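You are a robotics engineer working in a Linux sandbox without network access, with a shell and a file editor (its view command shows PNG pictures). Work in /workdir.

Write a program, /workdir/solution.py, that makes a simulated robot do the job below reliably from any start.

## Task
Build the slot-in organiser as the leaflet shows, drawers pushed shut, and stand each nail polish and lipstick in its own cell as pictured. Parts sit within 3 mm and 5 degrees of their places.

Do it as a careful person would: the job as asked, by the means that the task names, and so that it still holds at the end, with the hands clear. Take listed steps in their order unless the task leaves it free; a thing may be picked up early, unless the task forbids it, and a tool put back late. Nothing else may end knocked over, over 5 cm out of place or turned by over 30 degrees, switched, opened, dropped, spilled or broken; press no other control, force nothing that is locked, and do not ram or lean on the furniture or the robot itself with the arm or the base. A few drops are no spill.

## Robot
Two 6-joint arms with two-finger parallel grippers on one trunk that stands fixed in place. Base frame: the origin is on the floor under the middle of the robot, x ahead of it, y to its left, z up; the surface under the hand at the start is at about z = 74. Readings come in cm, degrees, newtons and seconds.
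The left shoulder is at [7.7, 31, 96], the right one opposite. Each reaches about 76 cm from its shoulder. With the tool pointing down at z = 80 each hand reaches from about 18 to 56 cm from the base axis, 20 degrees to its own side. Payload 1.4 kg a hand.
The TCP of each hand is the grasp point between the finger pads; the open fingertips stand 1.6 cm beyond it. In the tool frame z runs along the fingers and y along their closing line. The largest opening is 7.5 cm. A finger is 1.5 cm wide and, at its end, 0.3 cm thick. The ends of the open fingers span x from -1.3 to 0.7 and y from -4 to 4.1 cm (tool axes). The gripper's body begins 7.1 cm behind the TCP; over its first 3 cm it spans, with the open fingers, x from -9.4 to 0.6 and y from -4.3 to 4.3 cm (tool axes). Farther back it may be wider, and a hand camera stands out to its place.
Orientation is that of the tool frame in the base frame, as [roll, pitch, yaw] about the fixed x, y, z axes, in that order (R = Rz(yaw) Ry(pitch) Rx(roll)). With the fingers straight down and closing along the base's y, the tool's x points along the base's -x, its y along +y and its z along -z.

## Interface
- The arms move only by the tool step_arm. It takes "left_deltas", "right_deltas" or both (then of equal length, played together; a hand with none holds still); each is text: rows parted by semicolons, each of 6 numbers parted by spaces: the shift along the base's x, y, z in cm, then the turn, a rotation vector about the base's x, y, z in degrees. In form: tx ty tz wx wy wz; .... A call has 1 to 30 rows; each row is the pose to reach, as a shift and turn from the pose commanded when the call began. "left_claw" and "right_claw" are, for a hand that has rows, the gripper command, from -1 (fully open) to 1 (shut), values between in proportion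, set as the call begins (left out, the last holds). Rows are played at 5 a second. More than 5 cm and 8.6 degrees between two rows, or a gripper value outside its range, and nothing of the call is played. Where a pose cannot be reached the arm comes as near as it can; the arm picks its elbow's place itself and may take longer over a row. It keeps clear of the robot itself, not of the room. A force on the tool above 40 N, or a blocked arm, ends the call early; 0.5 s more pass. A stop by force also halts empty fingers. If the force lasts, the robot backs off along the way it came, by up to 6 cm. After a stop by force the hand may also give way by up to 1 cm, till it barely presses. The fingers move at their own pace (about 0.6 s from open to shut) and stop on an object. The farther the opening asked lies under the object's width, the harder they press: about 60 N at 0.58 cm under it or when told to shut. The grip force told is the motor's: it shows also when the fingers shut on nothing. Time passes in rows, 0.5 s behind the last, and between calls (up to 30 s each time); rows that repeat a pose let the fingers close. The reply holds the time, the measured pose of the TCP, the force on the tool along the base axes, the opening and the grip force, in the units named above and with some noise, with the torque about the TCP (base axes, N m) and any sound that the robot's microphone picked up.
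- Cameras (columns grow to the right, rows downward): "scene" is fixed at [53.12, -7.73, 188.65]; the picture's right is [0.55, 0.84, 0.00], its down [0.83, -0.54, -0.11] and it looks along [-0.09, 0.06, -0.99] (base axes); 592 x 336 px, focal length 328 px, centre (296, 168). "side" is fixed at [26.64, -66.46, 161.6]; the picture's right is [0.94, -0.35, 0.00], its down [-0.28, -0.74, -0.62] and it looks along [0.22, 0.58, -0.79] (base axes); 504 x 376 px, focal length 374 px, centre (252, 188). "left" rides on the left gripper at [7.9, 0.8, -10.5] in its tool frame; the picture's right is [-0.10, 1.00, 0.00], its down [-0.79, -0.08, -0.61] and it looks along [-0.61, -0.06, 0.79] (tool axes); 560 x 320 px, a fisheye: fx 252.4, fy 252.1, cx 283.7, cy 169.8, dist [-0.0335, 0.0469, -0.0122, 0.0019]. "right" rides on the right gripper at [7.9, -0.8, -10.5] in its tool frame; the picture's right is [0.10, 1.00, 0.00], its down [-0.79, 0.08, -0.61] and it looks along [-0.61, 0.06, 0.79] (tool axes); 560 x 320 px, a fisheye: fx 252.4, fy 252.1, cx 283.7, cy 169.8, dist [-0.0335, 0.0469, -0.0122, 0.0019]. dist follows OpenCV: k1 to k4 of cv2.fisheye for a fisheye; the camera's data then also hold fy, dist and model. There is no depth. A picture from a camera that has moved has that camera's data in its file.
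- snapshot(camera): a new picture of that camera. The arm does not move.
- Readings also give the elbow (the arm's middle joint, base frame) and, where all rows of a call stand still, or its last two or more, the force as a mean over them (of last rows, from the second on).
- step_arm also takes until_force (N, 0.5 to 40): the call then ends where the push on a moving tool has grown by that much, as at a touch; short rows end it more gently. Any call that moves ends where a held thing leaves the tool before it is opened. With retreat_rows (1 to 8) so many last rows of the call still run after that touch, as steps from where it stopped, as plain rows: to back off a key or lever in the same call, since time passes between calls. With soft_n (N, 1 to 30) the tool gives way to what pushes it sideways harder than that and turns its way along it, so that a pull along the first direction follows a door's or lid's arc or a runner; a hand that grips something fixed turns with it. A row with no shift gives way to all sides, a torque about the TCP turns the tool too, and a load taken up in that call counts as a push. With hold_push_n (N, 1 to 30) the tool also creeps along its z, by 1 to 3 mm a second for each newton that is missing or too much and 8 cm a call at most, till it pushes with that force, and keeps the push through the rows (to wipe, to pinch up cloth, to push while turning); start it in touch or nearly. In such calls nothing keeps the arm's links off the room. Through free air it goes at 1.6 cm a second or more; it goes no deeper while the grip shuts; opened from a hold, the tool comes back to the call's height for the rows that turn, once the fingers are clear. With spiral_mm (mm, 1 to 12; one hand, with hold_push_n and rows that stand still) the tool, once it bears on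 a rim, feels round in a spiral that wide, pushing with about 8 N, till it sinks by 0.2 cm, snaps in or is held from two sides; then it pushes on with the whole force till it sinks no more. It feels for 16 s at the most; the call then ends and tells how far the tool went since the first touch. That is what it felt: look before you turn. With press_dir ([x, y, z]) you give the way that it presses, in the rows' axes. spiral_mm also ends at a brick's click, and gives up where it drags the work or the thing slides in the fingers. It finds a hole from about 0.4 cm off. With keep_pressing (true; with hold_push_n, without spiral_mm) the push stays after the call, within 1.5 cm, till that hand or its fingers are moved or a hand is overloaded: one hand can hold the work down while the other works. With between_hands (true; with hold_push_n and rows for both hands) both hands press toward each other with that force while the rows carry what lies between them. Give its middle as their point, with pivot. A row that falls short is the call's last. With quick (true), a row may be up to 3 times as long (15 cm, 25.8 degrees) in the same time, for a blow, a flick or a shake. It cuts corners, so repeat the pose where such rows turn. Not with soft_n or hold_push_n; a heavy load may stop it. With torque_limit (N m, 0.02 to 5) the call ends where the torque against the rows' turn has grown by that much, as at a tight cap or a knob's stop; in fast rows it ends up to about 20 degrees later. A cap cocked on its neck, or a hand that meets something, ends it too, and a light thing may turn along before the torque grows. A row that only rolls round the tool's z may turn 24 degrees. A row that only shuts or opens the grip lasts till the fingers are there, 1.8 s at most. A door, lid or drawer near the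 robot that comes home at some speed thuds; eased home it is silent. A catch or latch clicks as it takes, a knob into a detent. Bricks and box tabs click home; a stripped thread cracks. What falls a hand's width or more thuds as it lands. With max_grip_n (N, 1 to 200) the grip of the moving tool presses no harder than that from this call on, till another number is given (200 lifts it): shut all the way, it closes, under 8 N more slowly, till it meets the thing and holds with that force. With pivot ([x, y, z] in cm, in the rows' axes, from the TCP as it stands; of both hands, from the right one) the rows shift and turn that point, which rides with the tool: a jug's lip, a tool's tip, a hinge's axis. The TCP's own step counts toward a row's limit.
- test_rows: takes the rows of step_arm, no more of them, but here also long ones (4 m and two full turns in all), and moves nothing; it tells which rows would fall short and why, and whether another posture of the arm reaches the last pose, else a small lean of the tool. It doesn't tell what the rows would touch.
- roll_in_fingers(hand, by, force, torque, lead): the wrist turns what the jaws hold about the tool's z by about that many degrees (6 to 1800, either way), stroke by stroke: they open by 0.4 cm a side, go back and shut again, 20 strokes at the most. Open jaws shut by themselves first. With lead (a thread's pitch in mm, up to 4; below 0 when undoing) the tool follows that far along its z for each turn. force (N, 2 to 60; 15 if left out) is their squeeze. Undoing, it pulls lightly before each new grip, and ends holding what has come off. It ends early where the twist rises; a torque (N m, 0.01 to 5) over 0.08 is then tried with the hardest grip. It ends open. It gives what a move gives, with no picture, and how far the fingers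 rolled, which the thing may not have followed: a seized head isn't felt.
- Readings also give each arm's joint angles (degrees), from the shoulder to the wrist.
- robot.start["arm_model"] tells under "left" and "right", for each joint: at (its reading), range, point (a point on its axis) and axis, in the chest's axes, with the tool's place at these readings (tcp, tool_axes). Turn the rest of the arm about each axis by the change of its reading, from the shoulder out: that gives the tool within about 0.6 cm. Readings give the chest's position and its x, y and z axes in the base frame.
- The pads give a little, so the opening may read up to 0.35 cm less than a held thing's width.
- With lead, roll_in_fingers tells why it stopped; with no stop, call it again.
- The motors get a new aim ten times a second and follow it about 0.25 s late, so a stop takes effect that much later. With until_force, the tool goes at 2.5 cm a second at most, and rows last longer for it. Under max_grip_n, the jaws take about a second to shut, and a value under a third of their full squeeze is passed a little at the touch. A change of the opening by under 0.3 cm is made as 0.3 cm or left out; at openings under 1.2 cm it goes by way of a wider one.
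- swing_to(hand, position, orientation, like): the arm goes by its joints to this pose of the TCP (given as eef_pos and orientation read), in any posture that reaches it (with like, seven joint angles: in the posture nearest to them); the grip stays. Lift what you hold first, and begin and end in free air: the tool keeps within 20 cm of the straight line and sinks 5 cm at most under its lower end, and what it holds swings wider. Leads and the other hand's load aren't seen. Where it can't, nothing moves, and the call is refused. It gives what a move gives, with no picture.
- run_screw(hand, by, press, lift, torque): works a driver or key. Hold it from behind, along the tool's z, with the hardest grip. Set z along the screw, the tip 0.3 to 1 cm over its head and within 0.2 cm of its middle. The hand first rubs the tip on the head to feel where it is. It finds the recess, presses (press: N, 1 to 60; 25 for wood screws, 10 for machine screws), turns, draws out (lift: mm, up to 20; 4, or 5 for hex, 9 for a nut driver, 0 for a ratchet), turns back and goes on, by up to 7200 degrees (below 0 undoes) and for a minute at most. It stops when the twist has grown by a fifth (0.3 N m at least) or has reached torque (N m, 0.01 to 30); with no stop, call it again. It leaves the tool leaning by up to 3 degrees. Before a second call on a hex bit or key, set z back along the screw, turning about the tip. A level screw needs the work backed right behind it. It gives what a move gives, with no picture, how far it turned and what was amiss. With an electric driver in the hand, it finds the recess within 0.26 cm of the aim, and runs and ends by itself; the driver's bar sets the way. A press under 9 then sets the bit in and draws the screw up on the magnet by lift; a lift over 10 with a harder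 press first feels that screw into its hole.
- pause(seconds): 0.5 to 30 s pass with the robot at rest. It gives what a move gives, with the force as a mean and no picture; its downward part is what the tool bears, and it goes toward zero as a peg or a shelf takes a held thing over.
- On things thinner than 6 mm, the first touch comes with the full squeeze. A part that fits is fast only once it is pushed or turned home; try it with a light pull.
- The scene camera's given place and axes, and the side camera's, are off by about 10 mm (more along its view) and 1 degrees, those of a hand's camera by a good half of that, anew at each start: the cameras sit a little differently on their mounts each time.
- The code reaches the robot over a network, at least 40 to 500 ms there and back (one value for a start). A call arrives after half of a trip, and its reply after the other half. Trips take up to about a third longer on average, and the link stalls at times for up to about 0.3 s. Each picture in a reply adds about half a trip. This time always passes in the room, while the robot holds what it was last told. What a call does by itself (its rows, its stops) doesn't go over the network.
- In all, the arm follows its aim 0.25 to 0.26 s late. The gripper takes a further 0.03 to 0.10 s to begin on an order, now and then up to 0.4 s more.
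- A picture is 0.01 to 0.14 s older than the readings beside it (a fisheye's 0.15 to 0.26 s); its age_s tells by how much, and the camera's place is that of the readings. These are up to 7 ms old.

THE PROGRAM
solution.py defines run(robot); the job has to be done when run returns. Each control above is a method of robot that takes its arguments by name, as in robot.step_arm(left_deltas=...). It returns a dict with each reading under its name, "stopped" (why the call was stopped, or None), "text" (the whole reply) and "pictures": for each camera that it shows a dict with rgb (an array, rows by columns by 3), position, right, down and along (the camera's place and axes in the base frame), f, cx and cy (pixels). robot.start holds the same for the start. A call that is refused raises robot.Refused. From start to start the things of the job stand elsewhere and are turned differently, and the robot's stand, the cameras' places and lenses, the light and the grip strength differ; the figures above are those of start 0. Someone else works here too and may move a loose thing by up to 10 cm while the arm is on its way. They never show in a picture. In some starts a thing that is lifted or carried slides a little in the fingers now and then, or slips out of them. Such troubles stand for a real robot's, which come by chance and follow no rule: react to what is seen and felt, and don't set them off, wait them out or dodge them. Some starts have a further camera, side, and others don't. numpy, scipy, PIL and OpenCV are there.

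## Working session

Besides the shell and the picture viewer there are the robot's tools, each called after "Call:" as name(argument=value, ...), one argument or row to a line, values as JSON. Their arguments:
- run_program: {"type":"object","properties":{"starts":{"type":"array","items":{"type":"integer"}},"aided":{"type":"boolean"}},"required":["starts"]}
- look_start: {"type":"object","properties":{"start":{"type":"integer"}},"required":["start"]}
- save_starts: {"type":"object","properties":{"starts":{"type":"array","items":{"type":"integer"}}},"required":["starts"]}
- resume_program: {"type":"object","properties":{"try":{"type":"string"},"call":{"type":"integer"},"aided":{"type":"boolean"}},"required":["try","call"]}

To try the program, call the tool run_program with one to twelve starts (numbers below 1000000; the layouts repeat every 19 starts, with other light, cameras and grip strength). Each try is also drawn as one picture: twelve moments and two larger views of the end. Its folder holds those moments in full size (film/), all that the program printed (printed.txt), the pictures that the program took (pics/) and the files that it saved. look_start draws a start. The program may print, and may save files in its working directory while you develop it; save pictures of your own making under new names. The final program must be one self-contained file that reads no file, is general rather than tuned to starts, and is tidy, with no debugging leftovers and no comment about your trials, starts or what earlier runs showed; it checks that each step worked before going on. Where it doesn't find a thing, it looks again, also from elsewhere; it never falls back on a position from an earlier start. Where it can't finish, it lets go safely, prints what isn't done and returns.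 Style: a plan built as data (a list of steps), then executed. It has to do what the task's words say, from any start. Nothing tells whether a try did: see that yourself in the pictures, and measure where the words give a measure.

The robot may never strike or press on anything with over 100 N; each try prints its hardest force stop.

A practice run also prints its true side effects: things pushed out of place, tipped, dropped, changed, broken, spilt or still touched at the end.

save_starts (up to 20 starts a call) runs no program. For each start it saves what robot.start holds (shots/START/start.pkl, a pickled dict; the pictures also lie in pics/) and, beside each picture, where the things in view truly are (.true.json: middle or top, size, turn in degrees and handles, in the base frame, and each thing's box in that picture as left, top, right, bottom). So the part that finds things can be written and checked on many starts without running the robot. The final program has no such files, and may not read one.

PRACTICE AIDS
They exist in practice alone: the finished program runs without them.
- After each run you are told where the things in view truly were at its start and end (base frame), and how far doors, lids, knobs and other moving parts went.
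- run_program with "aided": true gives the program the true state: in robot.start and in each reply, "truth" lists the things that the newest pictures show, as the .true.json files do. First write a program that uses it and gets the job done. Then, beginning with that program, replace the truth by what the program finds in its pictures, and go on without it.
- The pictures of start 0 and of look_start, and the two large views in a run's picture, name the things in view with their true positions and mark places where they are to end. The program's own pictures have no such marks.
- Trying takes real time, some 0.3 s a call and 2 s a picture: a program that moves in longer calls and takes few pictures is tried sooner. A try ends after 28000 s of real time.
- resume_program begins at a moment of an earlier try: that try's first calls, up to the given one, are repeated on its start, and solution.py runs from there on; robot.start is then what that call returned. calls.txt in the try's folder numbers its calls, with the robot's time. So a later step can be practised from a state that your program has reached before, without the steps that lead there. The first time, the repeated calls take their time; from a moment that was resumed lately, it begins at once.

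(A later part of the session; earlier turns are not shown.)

```bash
cd /workdir && cat src/60_world*
```

```text
# ----------------------------------------------------------------------------------------------
# What is known of the room, and the robot's moves and looks in it
# ----------------------------------------------------------------------------------------------

TABLE, TABLE_LENGTH, LONGEST_ROW = 74.0, 160.0, (4.8, 8.3)

# How far a thing may lie from where it is taken to be: deviations along and about its axes.
ROUGH = np.array([1.2, 1.2, 0.05, 0.2, 0.2, 4.0])
FALLEN = np.array([1.0, 1.0, 1.0, 9.0, 9.0, 6.0])
ALOFT = np.array([0.7, 0.7, 0.7, 3.0, 3.0, 3.0])
STANDING = np.array([0.3, 0.3, 0.05, 0.2, 0.2, 2.0])
IN_HAND = np.array([0.4, 0.05, 0.4, 1.2, 4.0, 1.0])
PINCHED = np.array([0.4, 0.15, 0.3, 4.0, 5.0, 1.5])
RAILED = np.array([0.3, 0.15, 0.03, 3.5, 0.2, 0.5])
LEANING = np.array([0.5, 0.15, 0.03, 7.0, 0.2, 0.5])
RUNNING = np.array([0.1, 0.8, 0.03, 0.2, 0.1, 1.0])
LET_GO = np.array([0.15, 0.15, 0.25, 1.5, 1.5, 1.0])
ON_FLOOR = np.array([0.3, 0.05, 0.02, 0.5, 1.0, 1.0])
SEATED = np.array([0.03, 0.03, 0.03, 0.3, 0.1, 0.1])
DENSITY = {"wood": 0.65, "white": 1.15, "rose": 1.0}


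class Failed(Exception):
    """A step that did not work out."""


class Blocked(Failed):
    """A move that the robot did not finish."""


class Cramped(Blocked):
    """A move that ended at the limit of an arm's reach or at the robot's own body."""


class Thing:
    """A part: loose in the room, or riding at a pose on a hand or on another part. One that is upset may lie in any way."""

    def __init__(self, name, shape):
        self.name, self.shape = name, shape
        self.on, self.at, self.spread = None, None, np.zeros(6)
        self.pivot, self.ways, self.upset = np.eye(4), GRASPS.get(shape), False
        self.attempts, self.losses, self.missed, self.unchecked = 0, 0, [], None
        low, high = shape.hull
        self.middle = (low + high) / 2
        self.weight = DENSITY.get(shape.material, 0.8) * np.prod(np.diff(shape.boxes, axis=1), -1).sum() / 100
        self.balls = np.vstack([self._filled(b) for b in ([shape.hull] if isinstance(shape, Solid) else shape.boxes)])

    @staticmethod
    def _filled(b):
        radius = min(0.75, (b[1] - b[0]).min() / 2)
        marks = [np.linspace(low + radius, high - radius, math.ceil((high - low - 2 * radius) / 1.6 - 1e-6) + 1)
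                 for low, high in b.T]
        return np.array([(*point, radius) for point in itertools.product(*marks)])

    @property
    def T(self):
        return self.at if self.on is None else self.on.T @ self.at

    @property
    def centre(self):
        return apply(self.T, self.middle)

    @property
    def held(self):
        return isinstance(self.on, Arm)

    def rides_on(self, other):
        return self.on is other or isinstance(self.on, Thing) and self.on.rides_on(other)

    def put(self, on, at, spread, pivot=None, ways=None):
        """Sets where the thing is. Its spread counts about a pivot: the spot at which a hand holds it in one of some
        ways, else its origin, or level axes in its middle if it is upset."""
        self.on, self.at, self.spread, self.ways = on, np.array(at), np.array(spread, float), ways or GRASPS.get(self.shape)
        self.upset &= on is None
        self.pivot = pivot if self.held else pose(self.middle, at[:3, :3].T) if self.upset else np.eye(4)

    def unsettle(self, spread):
        """Widens the spread of a loose thing, which may have been moved a little."""
        if self.on is None:
            self.spread = np.maximum(self.spread, ALOFT / 2.5 if self.upset else spread)


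def gaps_to_boxes(balls, T, boxes):
    """The distance from each ball to the boxes of something that stands at T."""
    points = apply(inv(T), balls[:, :3])[:, None]
    beyond = np.maximum(boxes[:, 0] - points, points - boxes[:, 1])
    distance = np.linalg.norm(np.maximum(beyond, 0), axis=-1) + np.minimum(beyond.max(-1), 0)
    return distance.min(1) - balls[:, 3]


def gaps_to_balls(a, b):
    return (cdist(a[:, :3], b[:, :3]) - b[:, 3]).min(1) - a[:, 3]


class World:
    def __init__(self, robot):
        self.robot = robot
        self.left, self.right = self.arms = [Arm(name, robot.start) for name in ("left", "right")]
        self.things = {name: Thing(name, shape) for name, shape in SHAPES.items()}
        self.fixtures, self.lost, self.top, self.tints, self.scene_shift = [], [], None, {}, np.zeros(3)
        self.site, self.shunned, self.rack_home, self.rack_near, self.kept_free = None, [], None, None, np.zeros((0, 4))

    def __getitem__(self, name):
        return self.things[name]

    def other(self, arm):
        return self.left if arm is self.right else self.right

    def known(self):
        return [thing for thing in self.things.values() if thing.at is not None]

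    def trays(self):
        return [thing for thing in self.known() if thing.shape in (TRAY, RACK)]

    def small(self):
        """The bottles and drawers that stand about."""
        return [thing for thing in self.known() if thing.on is None and thing.name in POLISHES + LIPSTICKS + DRAWERS]

    def carried(self):
        return [arm.holds for arm in self.arms if arm.holds]

    def near(self, point, count=6, reach=22.0):
        """The things that stand next to a point."""
        things = [thing for thing in self.known() if not thing.held]
        far = {thing: gaps_to_boxes(np.r_[point, 0][None], thing.T, thing.shape.hull[None])[0] for thing in things}
        return [thing for thing in sorted(things, key=far.get)[:count] if far[thing] < reach]

    def shaded(self, thing):
        """Whether a thing is the base or a panel under the deck."""
        deck = self["deck"]
        below = thing.shape in (BASE, BACK, SIDE) and deck.at is not None and deck.centre[2] > thing.centre[2] + 2
        return below and np.linalg.norm(deck.centre - thing.centre) < 14

    def floor(self, point):
        """The height of what a thing stands on at a point."""
        on_tray = any((np.abs(apply(inv(tray.T), point)[:2]) < tray.shape.hull[1, :2]).all() for tray in self.trays())
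        return TABLE + TRAY_FLOOR * on_tray

    def on_table(self, points):
        """How far points lie inside the table's edge."""
        return -(points[..., :2] @ self.top[:, :2].T + self.top[:, 2]).max(-1)

    def play(self, arm, readings, push=(0, 0, 0), spot=(0, 0, 0), rest=0, claw=None, nudges=()):
        """Takes a hand through readings, one for each row, while its push changes to the one given; nudges add
        to the push row by row."""
        shares = np.r_[np.minimum(1, np.arange(1, len(readings) + 1) / min(len(readings), 5)), np.ones(rest)][:, None]
        pushes, spots = arm.push + shares * (push - arm.push), arm.spot + shares * (spot - arm.spot)
        pushes[:len(nudges)] += np.reshape(nudges, (-1, 3))
        rows = [arm.sent]
        for T in map(arm.command, list(readings) + [readings[-1]] * rest, pushes, spots):
            count = 1 + int(max(np.array(apart(rows[-1], T)) / LONGEST_ROW))
            rows += [blend(rows[-1], T, (k + 1) / count) for k in range(count)]
        arm.push, arm.spot, arm.aim = np.array(push, float), np.array(spot, float), readings[-1]
        for first in range(1, len(rows), 30):
            self._send(arm, rows[first:first + 30], claw)

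    def _send(self, arm, rows, claw):
        deltas = [np.r_[T[:3, 3] - arm.sent[:3, 3], rotvec(T[:3, :3] @ arm.sent[:3, :3].T)] for T in rows]
        arguments = {arm.name + "_deltas": ";".join(" ".join(f"{v:.4f}" for v in row) for row in deltas)}
        if claw is not None:
            arguments[arm.name + "_claw"] = claw
        self._order(arm, rows[-1], self.robot.step_arm, arguments)

    def _order(self, arm, last, control, arguments):
        try:
            reply = control(**arguments)
        except self.robot.Refused as refusal:
            arm.aim = arm.read.copy()
            raise Blocked(str(refusal)) from refusal
        for each in self.arms:
            each.take(reply)
        arm.sent = last
        if reply["stopped"] or "as far as the arm can" in reply["text"]:
            arm.aim, arm.push, arm.trim, arm.adrift = arm.read.copy(), np.zeros(3), np.zeros(3), True
            arm.sent = arm.read.copy() if reply["stopped"] else arm.command(arm.read, arm.push, arm.spot)
            raise Blocked(reply["stopped"]) if reply["stopped"] else Cramped(f"the {arm.name} arm could not go on")

    def move(self, arm, poses, pace=1.0, turning=4.0, rest=2, **pushing):
        """Moves a hand through true poses, on straight lines."""
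        self.play(arm, paced(arm.aim, [arm.reading(T) for T in poses], pace, turning), rest=rest, **pushing)

    def glide(self, arm, poses, pace=1.0, turning=4.0, learning=0.5):
        """Moves a hand through free air, and learns by how much it misses its aim."""
        self.move(arm, poses, pace, turning, rest=3)
        miss = arm.aim[:3, 3] - arm.read[:3, 3]
        if np.linalg.norm(miss) > 1.4:
            self.back_off(arm)
            raise Failed(f"something is in the way of the {arm.name} hand")
        arm.trim = np.clip(arm.trim + learning * miss, -0.7, 0.7)

    def back_off(self, arm):
        """Raises a hand into free air, aslant if it has to, and there names its pose outright, as the shifts may have
        drifted from it."""
        try:
            self.move(arm, [arm.within_reach(shift(z=2) @ arm.T)], 0.6)
        except Cramped:
            poses = np.array([shift(*way) @ arm.T for way in itertools.product((-2, 0, 2), (-2, 0, 2), [1.5])])
            room = self.room(poses, hand_balls(round(arm.opening, 1)))
            self.move(arm, [poses[np.argmax(arm.slack(poses) + 10 * np.minimum(room, 0.5))]], 0.6)
        angles = Rotation.from_matrix(arm.sent[:3, :3]).as_euler("xyz", degrees=True)
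        arm.adrift = False
        self._order(arm, arm.sent, self.robot.swing_to, {"hand": arm.name, "position": arm.sent[:3, 3].tolist(),
                                                         "orientation": angles.tolist(), "like": arm.angles})

    def relax(self, arm, kept=0.0):
        """Lets a hand stay where it has got to, with only a share of its push."""
        self.play(arm, [blend(arm.aim, arm.read, share) for share in (0.5, 1)], kept * arm.push, arm.spot, rest=1)

    def grip(self, arm, opening):
        """Sets the fingers to an opening; at 0 they shut on what is between them."""
        if not opening or abs(opening - arm.opening) > 0.3:
            claw = float(np.clip(1 - 2 * opening / 7.55, -1, 1))
            self.play(arm, [arm.aim], arm.push, arm.spot, rest=1 if opening > arm.opening else 3, claw=claw)

    def picture(self, camera, balance=False):
        picture = Picture(self.robot.snapshot(camera=camera)["pictures"][camera])
        if balance:
            self.tints.setdefault(camera, []).extend(table_tint(picture))
        if self.tints.get(camera):
            picture.balance(np.median(self.tints[camera], 0))
        return picture

    def calibrate(self, arm, pictures):
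        """Finds where a hand's camera sits, from the outline of its fingers at given openings."""
        node, tool, fit = Node(arm.given_mount), Node(np.eye(4)), Fit()
        fit.tie(node, None, arm.given_mount, [0.55, 0.55, 0.55, 0.45, 0.45, 0.45])
        for picture, opening in pictures:
            fit.see(Body(picture, node), [Body(Fingers(opening), tool)])
        fit.sweep(40).sweep(10).refine()
        arm.mount = node.T
        return fit.support()[0] > 0.8

    def gaps(self, balls, but=()):
        """For each ball the distance (up to 5) to the table, the walls, the trunk and what no hand holds."""
        least = np.min([balls[:, 2] - balls[:, 3] - TABLE, trunk_gaps(balls, balls[:, 3]) + 0.5]
                       + [arm.wall_gaps(balls, balls[:, 3]) for arm in self.arms], 0)
        return self.gaps_to_things(balls, but, least)

    def gaps_to_things(self, balls, but=(), least=5.0):
        least = np.minimum(least, np.full(len(balls), 5.0))
        for thing in self.known() + self.fixtures:
            if thing not in but and not thing.held:
                T = thing.T
                close = gaps_to_boxes(balls, T, thing.shape.hull[None]) < least
                least[close] = np.minimum(least[close], gaps_to_boxes(balls[close], T, thing.shape.boxes))
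        return least

    def implausible(self, thing, T):
        """How far a thing at a pose would sink into others, float over them or lie beyond the table's edge."""
        gap = self.gaps(moved(T, thing.balls), [thing] + self.fixtures).min()
        return ramp(-gap, 0.3, 1.5) + ramp(gap, 0.8, 4.0) + ramp(self.on_table(apply(T, thing.middle)), 0, -3)

    def room(self, poses, balls, but=()):
        """The least gap that balls riding on each of many poses leave to what stands about."""
        points = np.swapaxes(poses[:, :3, :3] @ balls[:, :3].T, 1, 2) + poses[:, None, :3, 3]
        every = np.c_[points.reshape(-1, 3), np.tile(balls[:, 3], len(poses))]
        return self.gaps(every, but).reshape(len(poses), len(balls)).min(1)

    def look(self, arms, things):
        """Takes a picture with each of these hands and fits the hands and these things to them."""
        return sighting(self, {arm: self.hand_picture(arm) for arm in arms}, things)

    def hand_picture(self, arm, balance=False):
        picture = self.picture(arm.name, balance)
        arm.read = picture.T @ inv(arm.given_mount)
        return picture


class Sight:
    """Pictures of the hands' cameras taken at one moment, and what they tell about hands and things. With `wider`
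    over 1, the hands and what they hold are sought farther from where they are taken to be; with a swing, held things
    are taken to have turned between the fingers by so many degrees."""

    def __init__(self, world, pictures, things, wider=1.0, swing=0.0):
        self.world, self.wider = world, wider
        self.things = [thing for thing in things if thing.at is not None]
        self.swings = {thing: about(thing.pivot[:3, 3], swing * thing.held * thing.pivot[:3, 1]) for thing in world.known()}
        self.nodes = {each: Node(each.T @ self.swings.get(each, np.eye(4))) for each in world.arms + world.known()}
        self.views = {arm: Body(picture, self.nodes[arm], arm.mount) for arm, picture in pictures.items()}
        self.bodies = {thing: Body(thing.shape, self.nodes[thing], shaded=world.shaded(thing)) for thing in world.known()}
        near = [thing for thing in world.known() if thing not in self.things
                and any(np.linalg.norm(thing.centre - other.centre) < 22 for other in self.things)]
        self.screens = [self.bodies[thing] for thing in near]
        self.screens += [Body(Gripper(arm.opening), self.nodes[arm]) for arm in world.arms]
        self.last, self.alone, self.shown, self.strays = None, {}, {}, []

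    def _see(self, fit, arms, things, bodies=None):
        rest = [self.bodies[thing] for thing in self.things if thing not in things]
        for arm in arms:
            fit.see(self.views[arm], bodies or [self.bodies[thing] for thing in things], rest + self.screens)
        return fit

    def _sweep(self, fit, mover, radius, tries):
        """Sweeps for a hand or a thing, and takes along what rides on it."""
        before = self.nodes[mover].T
        for reach in (radius, 20)[:1 + (radius > 45)]:
            fit.sweep(round(reach), tries)
        for thing in self.bodies:
            if thing.rides_on(mover):
                self.nodes[thing].T = self.nodes[mover].T @ inv(before) @ self.nodes[thing].T

    def _spread(self, thing):
        if thing in self.strays:
            return FALLEN if thing.upset else ROUGH * (1.2, 1.2, 1, 1, 1, 1.5)
        widest = np.minimum(4 * thing.spread, IN_HAND * self.wider / 1.5)
        return np.maximum(thing.spread, widest) if thing.held and self.wider > 1 else thing.spread

    def _tie(self, fit, thing):
        fit.tie(self.nodes[thing], self.nodes.get(thing.on), thing.at @ self.swings[thing], self._spread(thing), thing.pivot)

    def _sweep_hand(self, arm):
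        standing = [thing for thing in self.things if not thing.held]
        loose = min([thing.spread[:2].max() for thing in standing if thing.on is None], default=0.0)
        spread = arm.spread(self.wider) + rotated(np.diag([loose, loose, 0, 0, 0, loose * 2]) ** 2, arm.read[:3, :3].T)
        size, fit = math.sqrt(np.diag(spread) @ [1, 1, 1, 0.1, 0.1, 0.1] / 3), Fit()
        fit.tie(self.nodes[arm], None, arm.T, spread)
        self._see(fit, [arm], standing)
        if arm.holds in self.things:
            held = Body(arm.holds.shape, self.nodes[arm], inv(self.nodes[arm].T) @ self.nodes[arm.holds].T)
            self._see(fit, [other for other in self.views if other is not arm], [arm.holds], [held])
        if size > 0.1:
            self._sweep(fit, arm, min(70, 8 + 30 * size), 1200 if self.wider == 1 else 3600)

    def _sweep_thing(self, thing, arms):
        spread, fit = self._spread(thing), Fit()
        size = spread[:3].max() + 0.1 * spread[3:].max()
        if size > 0.35:
            self._tie(fit, thing)
            self._sweep(self._see(fit, arms, [thing]), thing, min(40, 6 + 20 * size), 600)

    def fit(self):
        """Sweeps for each hand, then for each uncertain thing, and refines all together. A loose thing that does not
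        show among others that do is sought farther off."""
        for arm in sorted(self.views, key=lambda each: each.holds is not None):
            if arm.holds in self.things and len(self.views) > 1:
                self._sweep_thing(arm.holds, [arm])
            self._sweep_hand(arm)
        for thing in self.things:
            if thing.held or len(self.things) > 1:
                self._sweep_thing(thing, self.views)
        self.settle()
        if any(self.sure(thing, 30) for thing in self.things if not thing.held):
            self.strays = [thing for thing in self.things
                           if thing.on is None and self.shown[thing][0] < 0.5 and self.shown[thing][1] > 20]
        for thing in self.strays:
            self._sweep_thing(thing, self.views)
        return self.settle() if self.strays else self

    def settle(self):
        self.last = fit = Fit()
        for arm in self.views:
            fit.tie(self.nodes[arm], None, arm.T, arm.spread(self.wider))
        for thing in self.things:
            self._tie(fit, thing)
        self._see(fit, self.views, self.things).refine()
        self.alone = {thing: fit.support(self.bodies[thing]) for thing in self.things}
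        for thing in self.things:
            shares, pieces = np.array([self.alone[each] for each in self.things if each is thing or each.rides_on(thing)]).T
            self.shown[thing] = (shares @ pieces / max(pieces.sum(), 1e-6), pieces.sum())
        return self

    def borne_out(self):
        """How well the worst of the pictures, and what the hands hold, agree with the fit."""
        shares = [self.last.support(view=view) for view in self.views.values()]
        return min([share for share, pieces in shares if pieces > 15] + self.held_shares(), default=0.0)

    def held_shares(self):
        return [self.shown[thing][0] + 0.25 * isinstance(thing.shape, Round)
                for thing in self.things if thing.held and self.shown[thing][1] > 15]

    def merit(self):
        """By how many pieces the fit is borne out rather than not."""
        share, pieces = self.last.support()
        return (share - 0.45) * pieces

    def sure(self, thing, pieces=15):
        """Whether a thing, with what it carries, showed where it was fitted. One that was lost often may show poorly."""
        least = (0.42 if isinstance(thing.shape, Round) else 0.58) * (1 - 0.08 * min(thing.losses, 3))
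        least += 0.1 * (thing in self.strays)
        return (np.array([self.shown[thing], self.alone[thing]]) > [(least, pieces), (0.7, 40)]).all(1).any()

    def placed(self, arm):
        """Whether the pictures tell where a hand is: by what it sees, or by what it is seen to hold."""
        shares = [self.last.support(self.bodies[thing], self.views[arm]) for thing in self.things if not thing.held]
        shares += [self.last.support(self.bodies[arm.holds], view) for other, view in self.views.items()
                   if arm.holds in self.things and other is not arm and self.placed(other)]
        return self.last.support(view=self.views[arm])[0] > 0.45 and any(s > 0.62 and n > 15 for s, n in shares)

    def adopt(self):
        """Takes over the hands and the things that were well seen."""
        for arm in filter(self.placed, self.views):
            arm.learn(self.nodes[arm].T, self.last.doubt(self.nodes[arm]))
        for thing in filter(self.sure, self.things):
            node = self.nodes[thing]
            thing.at = node.T if thing.on is None else inv(self.nodes[thing.on].T) @ node.T
            if thing.on is None:
                to_pivot = adjoint(inv(thing.pivot))
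                left = np.sqrt(np.diag(to_pivot @ self.last.doubt(node) @ to_pivot.T))
                thing.spread = np.minimum(self._spread(thing), np.maximum(left, [0.1, 0.1, 0.03, 0.1, 0.1, 0.4]))
            elif thing.held and len(self.views) > 1:
                thing.spread = np.minimum(thing.spread, IN_HAND / 2.5)
        return self


def sighting(world, pictures, things):
    """The best fit to some pictures; one that agrees with nothing is left out."""
    sight = Sight(world, pictures, things).fit()
    for wider, search in ((1.0, Sight.settle), (2.5, Sight.fit)):
        if sight.borne_out() < 0.68:
            other = search(Sight(world, pictures, things, wider))
            sight = other if other.last.support()[0] > sight.last.support()[0] + 0.04 else sight
    for swing in (-14, 14, -28, 28) * (len(pictures) > 1):
        if min(sight.held_shares(), default=1.0) < 0.68:
            other = Sight(world, pictures, things, 2.5, swing).fit()
            clearer = min(other.held_shares(), default=0.0) > min(sight.held_shares()) + 0.2
            sight = other if clearer and other.merit() > sight.merit() else sight
    good = {arm: picture for arm, picture in pictures.items() if arm.holds or sight.placed(arm)}
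    return sighting(world, good, things) if 0 < len(good) < len(pictures) else sight
```

```bash
cd /workdir && sed -n 45,52p tools/devkit.py; for p in "65_find 51" "65_find 175" "65_find 343" "65_find 372" "75_survey 121"; do set -- $p; sed -n "$(($2-2)),$(($2+2))p" src/$1.py; echo ---; done; head -5 runs/058_start123/calls.txt | cut -c1-300; ls runs/058_start123 | grep -v "^L\|^state"
```

```text
    try: _send0(self,a,rows,claw)
    finally:
        r=self.robot.last
        extra=[l[:110] for l in r['text'].split('\n') if l and not l.startswith(('time_s','left_','right_','chest','left joints','right joints'))]
        dev('    c%d t%.0f %s n%d at%s off%s F%s w%.2f/%.0f'%(self.robot.n,r['time_s'],a.name[0],len(rows),f(a.read[:3,3],1),f(np.r_[a.read[:3,3]-a.aim[:3,3],rotvec(a.read[:3,:3]@a.aim[:3,:3].T)]),f(a.force,0),a.opening,a.squeeze),*extra)
World._send=_send
_find0=Search.find
def _find(self,thing,*a,**k):
        for k in range(0 if grown else count):
            depth, across = math.sqrt((k + 0.5) / count), 0.618 * (k + index) % 1
            rows.append(np.r_[np.array([1 - depth, depth * across, depth * (1 - across)]) @ triangle, normal, -normal, area / count])
        for corner, neighbour in enumerate(hull.neighbors[index] if grown else ()):
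            a, b = np.delete(triangle, corner, 0)
---
        figure = self.mask(points)
        inside, ring = figure & ~unknown, self.mask(points, 7) & ~self.mask(points, 2) & ~unknown
        return like[inside].sum() / (inside.sum() + 1) - like[ring].sum() / (ring.sum() + 1), inside.sum() / (figure.sum() + 1)

    def guesses(self, thing):
---
                total -= 0.6 * strict * search.covered(shape, grown, poses, image) / self.size.sum()
        height = self._lowest(poses) - TABLE
        far = 0 if self.near is None else np.linalg.norm(poses[:, :2, :3] @ self.middle + poses[:, :2, 3] - self.near[:2], axis=1)
        return total / len(self.searches) - ramp(height, 0, -2) - 0.2 * ramp(height, 1.3, 9) - ramp(far / self.within, 0.5, 2)

---
        fills, shown = np.transpose([search.filling(self.thing, T) for search in self.searches])
        merit = support + fills @ shown / max(shown.sum(), 0.7) - last.world.implausible(self.thing, T)
        return merit + np.mean([search.facing(self.thing, T) for search in self.searches if self.thing.name in POLISHES] or 0), T

    def best(self, *earlier):
---
    """A search for a thing in the picture of a free hand that looks at points, and is placed by what else it sees."""
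    arm = look_from(world, [arm for arm in world.arms if not arm.holds], points, **wishes)
    picture, gone = world.hand_picture(arm), {each: each.at for each in world.known() if each is thing or each.rides_on(thing)}
    for each in gone:
        each.at = None
---
1 0.4 s snapshot
2 3.7 s step_arm
3 4.2 s snapshot
4 8.9 s step_arm
5 9.4 s snapshot
calls.txt
dev.txt
errs.txt
film
film.png
log.pkl
pics
printed.txt
solution.py
```

```bash
cd /workdir && cat src/80_strokes* src/82_handling*
```

```text
# ----------------------------------------------------------------------------------------------
# How each part is worked into its place. Poses, pushes (N) and spots are in the axes of that place.
# ----------------------------------------------------------------------------------------------

# The part goes to a pose and pushes there at one of its spots, while it is shaken by so much along and about its
# axes; afterwards that spot has to lie under a height. The first stroke of each list is in free air and is lined up
# by sight.
Stroke = collections.namedtuple("Stroke", "at push spot rows shake under",
                                defaults=((0, 0, 0), (0, 0, 0), 5, (0, 0, 0, 0, 0, 0), np.inf))
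JIGGLE = (0.05, 0.05, 0, 1, 0, 0.7)


def back_panel_strokes(end, face):
    """A lower corner finds the groove, slides to its end, and the rest of the edge follows it down."""
    corner = np.array([10.1 * end, 0.3 * face, 0])
    tilted, pitched = about(corner, (-6 * face, 4 * end, 0)), about(corner, (0, 4 * end, 0))
    return [Stroke(shift(-0.45 * end, -0.3 * face, 1.5) @ tilted),
            Stroke(shift(-0.45 * end, -0.3 * face, 0.7) @ tilted, (0, 0, -1.2), corner),
            Stroke(shift(-0.45 * end, 0.15 * face, 0.4) @ tilted, (0, 0.8 * face, -1.2), corner, 8),
            Stroke(shift(-0.2 * end, 0, 0.1) @ pitched, (0.8 * end, 0, -1.2), corner, 6, under=0.55),
            Stroke(shift(0.1 * end, 0, 0) @ about(corner, (0, 2.6 * end, 0)), (1.0 * end, 0, -1.5), corner, 6),
            Stroke(shift(0.1 * end, 0, 0), (1.0 * end, 0, -3), (0, 0, 0), 12, (0, 0, 0, 2, 0, 1)),
            Stroke(np.eye(4), (0, 0, -5), (0, 0, 0), 10, (0.1, 0, 0, 1, 0, 0.5))]


def side_panel_strokes(end, face):
    """The panel's body finds the back panel's slot, sinks to its floor, and slides forward till its own slot drops
    over the back panel. It is shaken as it slides, so that it does not wedge."""
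    joint, firm = np.array([GROOVE_Y - SIDE_Y, 0, 0]), end < 0
    edge = np.array([2.6, 0.3 * face, 0])
    rolled, pitched = about(edge, (-6 * face, 0, 0)), about(joint, (0, 8, 0))
    return [Stroke(shift(1.0, -0.3 * face, 6.7) @ rolled),
            Stroke(shift(1.0, -0.3 * face, 6.0) @ rolled, (0, 0, -1.0), edge),
            Stroke(shift(1.0, 0.15 * face, 5.8) @ rolled, (0, 1.2 * face, -1.0), edge, 8),
            Stroke(shift(1.0, 0, 5.3), (0, 0, -1.0), edge, 10, (0, 0.15, 0, 1.5, 0, 1), under=5.7),
            Stroke(shift(0.9, 0, 2.9) @ pitched, (0, 0, -0.8), joint, 8, under=3.4),
            Stroke(shift(-0.35, 0, 2.8) @ pitched, (-0.8, 0, -0.8), joint, 22, (0, 0.15, 0, 1.5, 0, 1)),
            Stroke(shift(-0.25 * firm, 0, 2.3), (-0.6 * firm, 0, -1.0), joint, 14, (0.1, 0.15, 0, 1.5, 0, 0), under=2.7),
            Stroke(shift(0, 0, 0.7), (0, 0, -1.2), (0, 0, 0), 10, (0, 0, 0, 1, 1, 0), under=1.3),
            Stroke(np.eye(4), (0, 0, -1.2), (0, 0, 0), 24, (0.15, 0, 0, 1, 1, 2.5)),
            Stroke(np.eye(4), (0, 0, -5), (0, 0, 0), 8, (0, 0, 0, 0.7, 0.7, 0.5))]


def deck_strokes(end, face):
    """The front tips of the side panels find their grooves one after the other, and the grooves' ends; then the
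    deck comes down on the back panel."""
    tip, front = np.array([GROOVE_X * end, -4.4, 0]), np.array([0, -4.4, 0])
    tilted, pitched = about(tip, (4, 4 * end, 0)), about(front, (4, 0, 0))
    return [Stroke(shift(0.3 * end, -0.5, 1.3) @ tilted),
            Stroke(shift(0.3 * end, -0.5, 0.45) @ tilted, (0, 0, -1.2), tip),
            Stroke(shift(-0.25 * end, -0.5, 0.3) @ tilted, (-1.2 * end, 0, -1.2), tip, 10),
            Stroke(shift(0, -0.5, 0.15) @ pitched, (0, 0, -1.5), front, 20, (0.2, 0, 0, 0, 0, 0)),
            Stroke(shift(0, 0.1, 0.1) @ pitched, (0, 1.2, -1.2), front, 10),
            Stroke(np.eye(4), (0, 0.5, -2), (0, 2, 0), 24, (0, 0.2, 0, 0, 0, 0.7)),
            Stroke(np.eye(4), (0, 0, -5), (0, 1, 0), 10, (0.1, 0.1, 0, 1, 0.7, 0.4))]


def long_divider_strokes(end, face):
    """One end dips into the well and finds its notch from inside; then the other end is shaken into its own."""
    tip = np.array([8.85 * end, 0, 0])
    pitched = about(tip, (0, 6 * end, 0))
    return [Stroke(shift(-0.8 * end, 0, 3.0) @ pitched),
            Stroke(shift(-0.8 * end, 0, 1.4) @ pitched),
            Stroke(shift(0.05 * end, 0, 1.4) @ pitched, (1.2 * end, 0, 0), tip + UP, 20, (0, 0.3, 0, 0, 0, 0)),
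            Stroke(shift(0.05 * end, 0, 1.4), (1.5 * end, 0, -1), tip, 24, (0, 0, 0, 0, 0, 2)),
            Stroke(np.eye(4), (0, 0, -1.5), (0, 0, 0), 10, (0, 0, 0, 2, 1, 0.5)),
            Stroke(np.eye(4), (0, 0, -5), (0, 0, 0), 6)]


def short_divider_strokes(end, face):
    """The divider's body finds the long divider's slot; one end dips and finds its notch, and the other follows."""
    edge, tip = np.array([0.9 * end, 0.2 * face, 0]), np.array([4.15 * end, 0, 0])
    rolled, pitched = about(edge, (-7 * face, 0, 0)), about(edge, (0, 8 * end, 0))
    return [Stroke(shift(-0.9 * end, -0.2 * face, 3.7) @ rolled),
            Stroke(shift(-0.9 * end, -0.2 * face, 2.9) @ rolled, (0, 0, -1.2), edge),
            Stroke(shift(-0.9 * end, 0.15 * face, 2.7) @ rolled, (0, 1.2 * face, -1.2), edge, 8),
            Stroke(shift(-0.9 * end, 0, 2.1) @ pitched, (0, 0, -1.2), edge, 10, (0, 0.15, 0, 1.5, 0, 1), under=2.7),
            Stroke(shift(0, 0, 2.1) @ pitched, (1.2 * end, 0, 0), tip + UP, 20, (0, 0, 0, 0, 0, 3)),
            Stroke(shift(0, 0, 1.3), (1.0 * end, 0, -1.2), (0, 0, 0), 14, (0, 0, 0, 1.5, 0, 1.5)),
            Stroke(shift(0, 0, 0.5), (0, 0, -1.2), (0, 0, 0), 16, (0.2, 0, 0, 1.5, 1.5, 0)),
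            Stroke(np.eye(4), (0, 0, -5), (0, 0, 0), 8, (0, 0, 0, 1, 1, 1))]


def drawer_strokes(end, face):
    """The drawer's rear edge is set on the base's lip under the deck; one corner leads into the bay and finds its
    side; then the drawer slides in as far as the fingers allow."""
    heel, corner = np.array([0, 4.9, 0]), np.array([4.1 * end, 4.9, 0])
    raised, askew = about(heel, (9, 0, 0)), about(corner, (0, 0, 5 * end))
    return [Stroke(shift(0, -11, 0.6)),
            Stroke(shift(-0.35 * end, -8.55, 0.6) @ raised, (0, 0.2, 0), heel, 10),
            Stroke(shift(-0.35 * end, -8.5, 0.05) @ raised, (0, 0.3, -0.6), heel),
            Stroke(shift(-0.35 * end, -8.3, -0.05) @ askew, (0, 0.2, -0.6), heel, 6),
            Stroke(shift(-0.35 * end, -7.65, -0.05) @ askew, (0, 0.3, -0.5), heel),
            Stroke(shift(0.15 * end, -7.65, -0.05) @ askew, (0.8 * end, 0.2, -0.5), corner, 6),
            Stroke(shift(0.1 * end, -7.3, -0.05), (0.6 * end, 0.5, -0.5), heel, 14, (0.2, 0, 0, 0, 0, 0)),
            Stroke(shift(0, -6.0, 0), (0, 0.5, -0.3), heel, 10, (0.15, 0, 0, 0, 0, 1)),
            Stroke(shift(0, -3.2, 0), (0, 0.5, 0), heel, 12, (0, 0, 0, 0, 0, 1))]


def bottle_strokes(end, face):
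    """The bottle is pressed only once it is down: a push in free air would swing the soft wrist aside."""
    return [Stroke(shift(z=3.8)), Stroke(shift(z=0.6), rows=7), Stroke(shift(z=-0.05), rows=6),
            Stroke(np.eye(4), (0, 0, -1.2), rows=3)]


STROKES = {BACK: back_panel_strokes, SIDE: side_panel_strokes, DECK: deck_strokes, LONG: long_divider_strokes,
           SHORT: short_divider_strokes, DRAWER: drawer_strokes,
           **{SHAPES[name]: bottle_strokes for name in POLISHES + LIPSTICKS}}


def variants(shape):
    """The lists of strokes for a part, with either end and either face leading."""
    ends = (1, -1) if isinstance(shape, Solid) else (1,)
    faces = (1,) if shape in (DECK, LONG, DRAWER) else ends
    return [STROKES[shape](end, face) for end in ends for face in faces]


def livelier(stroke):
    """A stroke that is longer and shaken more if it pushes, for a part that has stuck several times."""
    return stroke._replace(rows=stroke.rows + 8, shake=np.add(stroke.shake, JIGGLE)) if any(stroke.push) else stroke


def courses(shape):
    return [[stroke.at for stroke in strokes] for strokes in variants(shape)]


def stations(shape):
    """A rough course: where a part is, untilted, at the first and at the last of its strokes."""
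    strokes = STROKES[shape](0, 0)
    return [[pose(strokes[0].at[:3, 3]), strokes[-1].at]]


def place_on_base(name):
    parent, at = PLACES[name]
    return at if parent == "base" else place_on_base(parent) @ at


# ----------------------------------------------------------------------------------------------
# Taking, dragging and setting down
# ----------------------------------------------------------------------------------------------

LIFTED = [[shift(z=2), np.eye(4)]]


class Lost(Failed):
    """A thing is not where it was taken to be."""

    def __init__(self, thing):
        super().__init__(f"the {thing.name} is not where it was")
        self.thing = thing


def company(world, *things):
    """These things, what carries them, and their neighbours."""
    group = list(things) + world.near(things[-1].centre, 7)
    for thing in group:
        if isinstance(thing.on, Thing):
            group.append(thing.on)
    return list(dict.fromkeys(group))


def behold(world, arms, *things):
    """Looks at things and their neighbours; the things have to show."""
    sight = world.look(arms, company(world, *things)).adopt()
    for thing in reversed(things):
        if not sight.sure(thing, pieces=8):
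            raise Lost(thing)
    return sight


def hover(world, arm, thing, at, then):
    """Brings a hand to a pose given in a thing's axes, by sight, as long as it can go on from there to another."""
    for _ in range(3):
        if arm.slack(thing.T @ np.array([at, then])).min() < 0:
            raise NoWay(f"the {thing.name} is just out of reach")
        world.glide(arm, [thing.T @ at])
        behold(world, [arm], thing)
        if apart(arm.T, thing.T @ at)[0] < 0.6:
            break


def check_knob(world, view, drawer):
    """Makes sure that a drawer's knob is on the side that is taken for its front."""
    search, poses = searching(world, view.what, view.T, but=[drawer]), alike(drawer, drawer.T)
    marks = [search.facing(drawer, T) for T in poses]
    if marks[0] < -0.08 < max(marks):
        drawer.at = poses[np.argmax(marks)]
        raise Failed(f"the {drawer.name} faces another way")


def reach_for(world, arm, thing, ways, grip, up=UP, press=0.0, shut=0.0):
    """Brings the open fingers round a thing from one of its sides, to a grip, both given in its axes; presses them down
    with so many newtons and shuts them. Gives the hand's pose before they shut. The grip counts as missed till then.
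    They go deeper round a flat part that the other hand offers, as its edge looks nearer than it is."""
    top = (corners(thing.shape.hull) @ up).max()
    if thing.shape is RACK:
        top = TRAY_FLOOR + (3 if world["middle divider"].on is thing else RAIL)
    closing = unit(grip[:3, 1] - up * (grip[:3, 1] @ up))
    back = unit(closing * (grip[:3, 2] @ closing) - grip[:3, 2])
    depth = (top - apply(grip, TIP * UP) @ up + 0.5) / (back @ up) + 0.3
    thing.missed.append(grip)
    make_room(world, arm, [thing.T @ grip])
    approach(world, arm, shift(z=1.5) @ thing.T @ pose((depth + 2.5) * back) @ grip)
    thing.unsettle(STANDING)
    sight = behold(world, [arm], thing)
    if thing.shape is DRAWER and thing.on is None:
        check_knob(world, sight.views[arm], thing)
    world.grip(arm, ways.opening)
    for aside, deeper in zip((0, 0.2, -0.2), np.array([0.4, 0.9, 1.2]) * (thing.held and ways.width < 1)):
        hover(world, arm, thing, pose(depth * back + aside * closing) @ grip, grip)
        poses = [thing.T @ pose(far * back + aside * closing) @ grip for far in (depth - 0.6, -deeper)]
        above = thing.T[:3, :3] @ up
        world.move(arm, poses, 0.6, push=-press * above, spot=TIP * UP)
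        before = arm.T
        if (arm.read - arm.aim)[:3, 3] @ above < 0.45:
            world.grip(arm, shut)
            if -min(0.45, ways.width * 0.6) < arm.opening - ways.width < 0.35 + 0.8 * abs(grip[:3, 1] @ up):
                thing.missed.pop()
                return before
            world.grip(arm, ways.opening)
        world.move(arm, [pose(thing.T[:3, :3] @ back * depth) @ arm.T])
        thing.unsettle(STANDING)
        thing.spread = np.maximum(thing.spread, LEANING * (thing.on is world["rack"]))
    raise Failed(f"the fingers did not shut on the {thing.name}")


def seize(world, thing, hold):
    """Shuts a hand on a thing, which it then holds."""
    arm, ways = hold.arm, hold.ways
    grip, at = hold.take @ ways.taken[hold.index, hold.slant], ways.spots[hold.index]
    press = 1.5 * (thing.upset and ways is not GRASPS[thing.shape])
    before = reach_for(world, arm, thing, ways, grip, (hold.take @ at)[:3, 2], press)
    miss = offset(thing.T @ grip, before) * (1, 0, 1, 0, 1, 0)
    thing.put(arm, inv(ways.held[hold.index] @ step(miss)), IN_HAND, at, ways)
    arm.holds = thing


def righted(world, arm):
    """A hand's pose at which the part that it holds leans no more than its rails allow, as far as there is room."""
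    thing = arm.holds
    upright, most = flat(*thing.T[:3, 3], yaw_of(thing.T)), 1 - 4 / max(4, tilt_of(thing.T))
    poses = np.array([blend(thing.T, upright, share) for share in np.linspace(0, most, 7)]) @ inv(thing.at)
    room = world.room(poses, hand_balls(thing.ways.width))
    free = (arm.slack(shift(z=1.8) @ poses) > 0) & (room > min(0.8, room[0] - 0.1))
    return poses[np.cumprod(free[1:]).sum()]


def pick(world, thing, hold):
    """Takes a thing and draws it clear of what it stood on or in. One that sticks is left there."""
    arm, seated, stood = hold.arm, thing.rides_on(world["base"]), (thing.on, thing.at, thing.spread)
    seize(world, thing, hold)
    start = righted(world, arm) if stood[0] is world["rack"] else arm.T
    if seated:
        withdraw(world, arm)
    else:
        world.move(arm, [start, pose(0.9 * ((start @ thing.at @ thing.pivot)[:3, 2] + UP)) @ start], 0.5, 2.5)
    if (arm.aim - arm.read)[2, 3] > 0.7:
        world.move(arm, [start], 0.5)
        let_go(world, arm, *stood)
        thing.missed.append(hold.take @ hold.ways.taken[hold.index, hold.slant])
        raise Failed(f"the {thing.name} sticks")


def slipped(arm):
    """Whether what a hand is taken to hold has left its fingers."""
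    return arm.holds is not None and arm.opening < arm.holds.ways.width * 0.4


def seat_of(world, thing):
    parent, at = PLACES[thing.name]
    return world[parent].T @ at


def way_out(thing):
    return np.array([0, -1.0, 0]) if thing.shape is DRAWER else UP


def withdraw(world, arm):
    """Draws a held part straight out of its place, to where its strokes begin."""
    thing, seat = arm.holds, seat_of(world, arm.holds)
    back = np.abs(way_out(thing)) * (variants(thing.shape)[0][0].at - inv(seat) @ thing.T)[:3, 3]
    world.move(arm, [pose(seat[:3, :3] @ back) @ arm.T], 0.5)


def let_go(world, arm, on, at, spread):
    """Opens the fingers round what they hold, which now rests at a pose on something, and draws them back."""
    thing, ways, arm.holds = arm.holds, arm.holds.ways, None
    thing.put(on, at, spread)
    world.grip(arm, ways.width + 1.2)
    world.move(arm, [drawn_back(arm.T)], 0.8)


def drawn_back(T):
    return shift(z=0.7) @ T @ shift(z=-3.3)


def parking_spots(world, thing, but=()):
    """The best free places for a part on the table or on the tray, to the left and to the right, with their costs. The spot
    at which it is held faces up."""
    stance = resting_on(thing, pose(R=thing.pivot[:3, :3].T))
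    outline = apply(stance, corners(thing.shape.hull))[:, :2]
    margin = 0.9 if tilt_of(stance) < 1 else 3.0
    low, high = outline.min(0) - margin, outline.max(0) + margin
    radius = min(2.5, (high - low).min() / 2)
    marks = [np.linspace(a + radius, b - radius, math.ceil((b - a - 2 * radius) / 4 - 1e-6) + 1) for a, b in zip(low, high)]
    feet = np.array([(x, y, 1, radius) for x, y in itertools.product(*marks)])
    yaws = [0] if isinstance(thing.shape, Round) and tilt_of(stance) < 1 else range(0, 360, 30)
    spots = np.array([flat(x, y, z, yaw) for x in range(26, 66, 2) for y in range(-70, 70, 2)
                      for z in [world.floor((x, y, TABLE))] for yaw in yaws])
    balls, tray = np.vstack([moved(T, feet) for T in spots]), world["tray"]
    gaps = [gaps_to_boxes(balls, other.T, other.shape.hull[None]) for other in world.known() + world.fixtures
            if other not in (thing, tray, *but) and not other.held]
    kept = world.kept_free[world.kept_free[:, 2] - world.kept_free[:, 3] < TABLE + 9.5]
    gaps += [cKDTree(kept[kept[:, 3].round() == size, :2]).query(balls[:, :2])[0] - radius - max(1, size - 1)
             for size in np.unique(kept[:, 3].round())] + [world.on_table(balls) - 3.5]
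    inside = (tray.shape.hull[1, :2] - np.abs(apply(inv(tray.T), balls[:, :3])[:, :2])).min(1)
    gaps += [4 * (np.where(balls[:, 2] > TABLE + 1.25, inside, -inside) - radius)]
    gap = np.min(gaps, 0).reshape(len(spots), -1).min(1)
    spots, gap = spots[gap > 0.3], gap[gap > 0.3]
    costs = 6 / gap + 0.04 * np.linalg.norm(spots[:, :3, 3] - thing.centre, axis=1)
    order = np.argsort(costs)
    best = np.concatenate([order[(spots[order, 1, 3] > 0) == left][:750] for left in (True, False)])
    return spots[best] @ stance, costs[best]


def onward(world, thing, spots):
    """The costs of carrying a part on from each of some places to where it belongs."""
    ways, goal = GRASPS[thing.shape], world.site @ place_on_base(thing.name)
    costs = [giving(arm, ways, spots, LIFTED).min(1) + giving(arm, ways, goal, stations(thing.shape)).min(0) + ways.costs
             for arm in world.arms]
    return np.minimum(np.min(costs, (0, 2)), 12 + 0.2 * np.linalg.norm(spots[:, :3, 3] - goal[:3, 3], axis=1))


def berths(world, thing, but=()):
    """A few free places that a part can be carried to, and from there on to where it belongs; the best first."""
    ways, (spots, costs) = thing.ways, parking_spots(world, thing, but)
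    costs += onward(world, thing, spots)
    if thing.held:
        poses = spots[:, None] @ ways.turns @ inv(thing.at)
        now = crowding(world, strain(thing.on, poses, 2), shift(z=0.35) @ poses, ways.width + 1.2, [thing])
        spots, costs = spots @ ways.turns[now.argmin(1)], costs + now.min(1)
    else:
        costs += np.min([giving(arm, ways, spots, LIFTED).min(1) + taking(arm, ways, thing.T).min((0, 2)) + ways.costs
                         for arm in world.arms], (0, 2))
    return spots[np.argsort(costs)[:min(16, np.isfinite(costs).sum())]]


def park(world, thing):
    """Sets a part down at a free place. Where there is none for a drawer, bottles make room for the next attempt."""
    if awkward(world, thing):
        take_up(world, thing)
    for T in berths(world, thing):
        hold = None if thing.held else choose(world, thing, T, LIFTED)
        if hold:
            pick(world, thing, hold)
        if thing.held:
            return set_down(world, thing.on, T @ hold.give if hold else T)
    if thing.shape is DRAWER:
        for T in berths(world, thing, [other for other in world.small() if other.shape is not DRAWER])[:1]:
            clear(world, moved(T, thing.balls + (0, 0, 0, 1.5)), but=[world[name] for name in DRAWERS])
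    raise NoWay(f"no free place for the {thing.name}")


def set_down(world, arm, T):
    thing = arm.holds
    approach(world, arm, shift(z=2) @ T @ inv(thing.at))
    world.look([arm], company(world, thing)).adopt()
    world.move(arm, [shift(z=0.4) @ T @ inv(thing.at)], 0.6)
    world.move(arm, [T @ inv(thing.at)], 0.15, push=-1.5 * UP)
    world.relax(arm)
    thing.upset = tilt_of(T) > 1
    let_go(world, arm, None, levelled(thing.T, T, thing.middle), ROUGH / 2)
    behold(world, [arm], thing)


def in_the_way(world, balls, margin=1.0):
    return [thing for thing in world.small() if gaps_to_boxes(balls, thing.T, thing.shape.hull[None]).min() < margin]


def clear(world, balls, but=()):
    """Parks the bottles and drawers that stand among some balls."""
    kept, world.kept_free = world.kept_free, np.vstack([world.kept_free, balls])
    try:
        for thing in in_the_way(world, balls):
            if thing not in but:
                park(world, thing)
    finally:
        world.kept_free = kept


def glide_path(start, goal, via=None, long_way=False):
    """Poses on the table from one to another: straight, or by a point at which all the turning is done."""
    angle = wrap(yaw_of(goal) - yaw_of(start))
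    angle -= long_way * math.copysign(360, angle)
    marks = [np.r_[start[:2, 3], 0], np.r_[goal[:2, 3], angle]]
    if via is not None:
        marks[1:1] = [np.r_[via, 0], np.r_[via, angle]]
    rows = [marks[0]]
    for a, b in zip(marks, marks[1:]):
        rows += list(np.linspace(a, b, math.ceil(np.linalg.norm((b - a) / (2.5, 2.5, 12))) + 1)[1:])
    return np.array([flat(x, y, TABLE, yaw_of(start) + yaw) for x, y, yaw in rows])


def drags(world, thing, path, crowded):
    """The cheapest series of grips that drag a thing along a path: their cost, and for each the arm, the grip and
    the poses."""
    ways, but = GRASPS[thing.shape], [thing, world["middle divider"]] + world.small()
    grips = ways.taken.reshape(-1, 4, 4)
    fixed = (ways.costs[:, None] + ways.slant_costs).ravel() + shyness(thing, grips)
    riders = [other for other in world.known() if other.on is thing and other not in but]
    if riders:
        others = set(world.known() + world.fixtures) - set(riders)
        fixed = crowding(world, fixed, shift(z=0.9) @ thing.T @ grips, ways.opening, others)
    poses, but = path[:, None] @ grips, but + riders
    costs = np.array([strain(arm, poses, 1.5) + fixed for arm in world.arms])
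    if crowded:
        costs[costs > np.sort(costs, axis=2)[:, :, 150:151]] = np.inf
        costs = np.array([crowding(world, each, shift(z=0.9) @ poses, ways.opening, but) for each in costs])
    plans = {len(path) - 1: (0.0, [])}
    for first in reversed(range(len(path) - 1)):
        worst, plans[first] = np.maximum.accumulate(costs[:, first:], axis=1), (np.inf, [])
        for last in range(first + 1, len(path)):
            side, k = np.unravel_index(np.argmin(worst[:, last - first]), worst[:, 0].shape)
            cost = 3 + worst[side, last - first, k] + plans[last][0]
            if cost < plans[first][0]:
                plans[first] = (cost, [(world.arms[side], grips[k], path[first:last + 1])] + plans[last][1])
    return plans[0]


def drag(world, thing, arm, grip, path, pull):
    """Pinches a lip or a rail of a thing and slides it along a path, pulling with so many newtons."""
    riders = [other for other in world.small() if world.floor(other.centre) > TABLE and thing.shape is RACK
              and (np.abs(apply(inv(thing.T), other.centre)[:2]) < thing.shape.hull[1, :2]).all()]
    swept = [moved(T, thing.balls) for T in path[1:]]
    hand = np.vstack([moved(T @ grip @ shift(z=-back), hand_balls(OPEN / 2)) for T in path for back in (0, 3)])
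    first = len(hand) // len(path)
    clear(world, np.vstack(swept + [hand]), but=set(riders) - set(in_the_way(world, hand[:first], 0.5)))
    riders = [other for other in riders if other.T[2, 3] > TABLE + 0.25]
    press, shut = (3.5, GRASPS[RACK].width - 0.22) if thing.shape is RACK else (1.0, 0.0)
    reach_for(world, arm, thing, thing.ways, grip, UP, press, shut)
    before, held = thing.T, inv(arm.T) @ thing.T
    way = pull * unit(path[-1][:3, 3] - path[0][:3, 3])
    try:
        world.move(arm, [T @ inv(held) for T in path[1:]], 0.9, 3.5, push=way - press * UP, spot=TIP * UP)
    finally:
        now = arm.T @ held
        thing.put(None, flat(*now[:2, 3], TABLE, yaw_of(now)), ROUGH / 2)
        for other in riders:
            other.put(None, thing.T @ inv(before) @ other.T, ROUGH / 2)
        world.relax(arm)
        world.grip(arm, thing.ways.opening)
        world.move(arm, [arm.within_reach(shift(z=1.5) @ arm.T @ shift(z=-4))])
    behold(world, [arm], thing)
```

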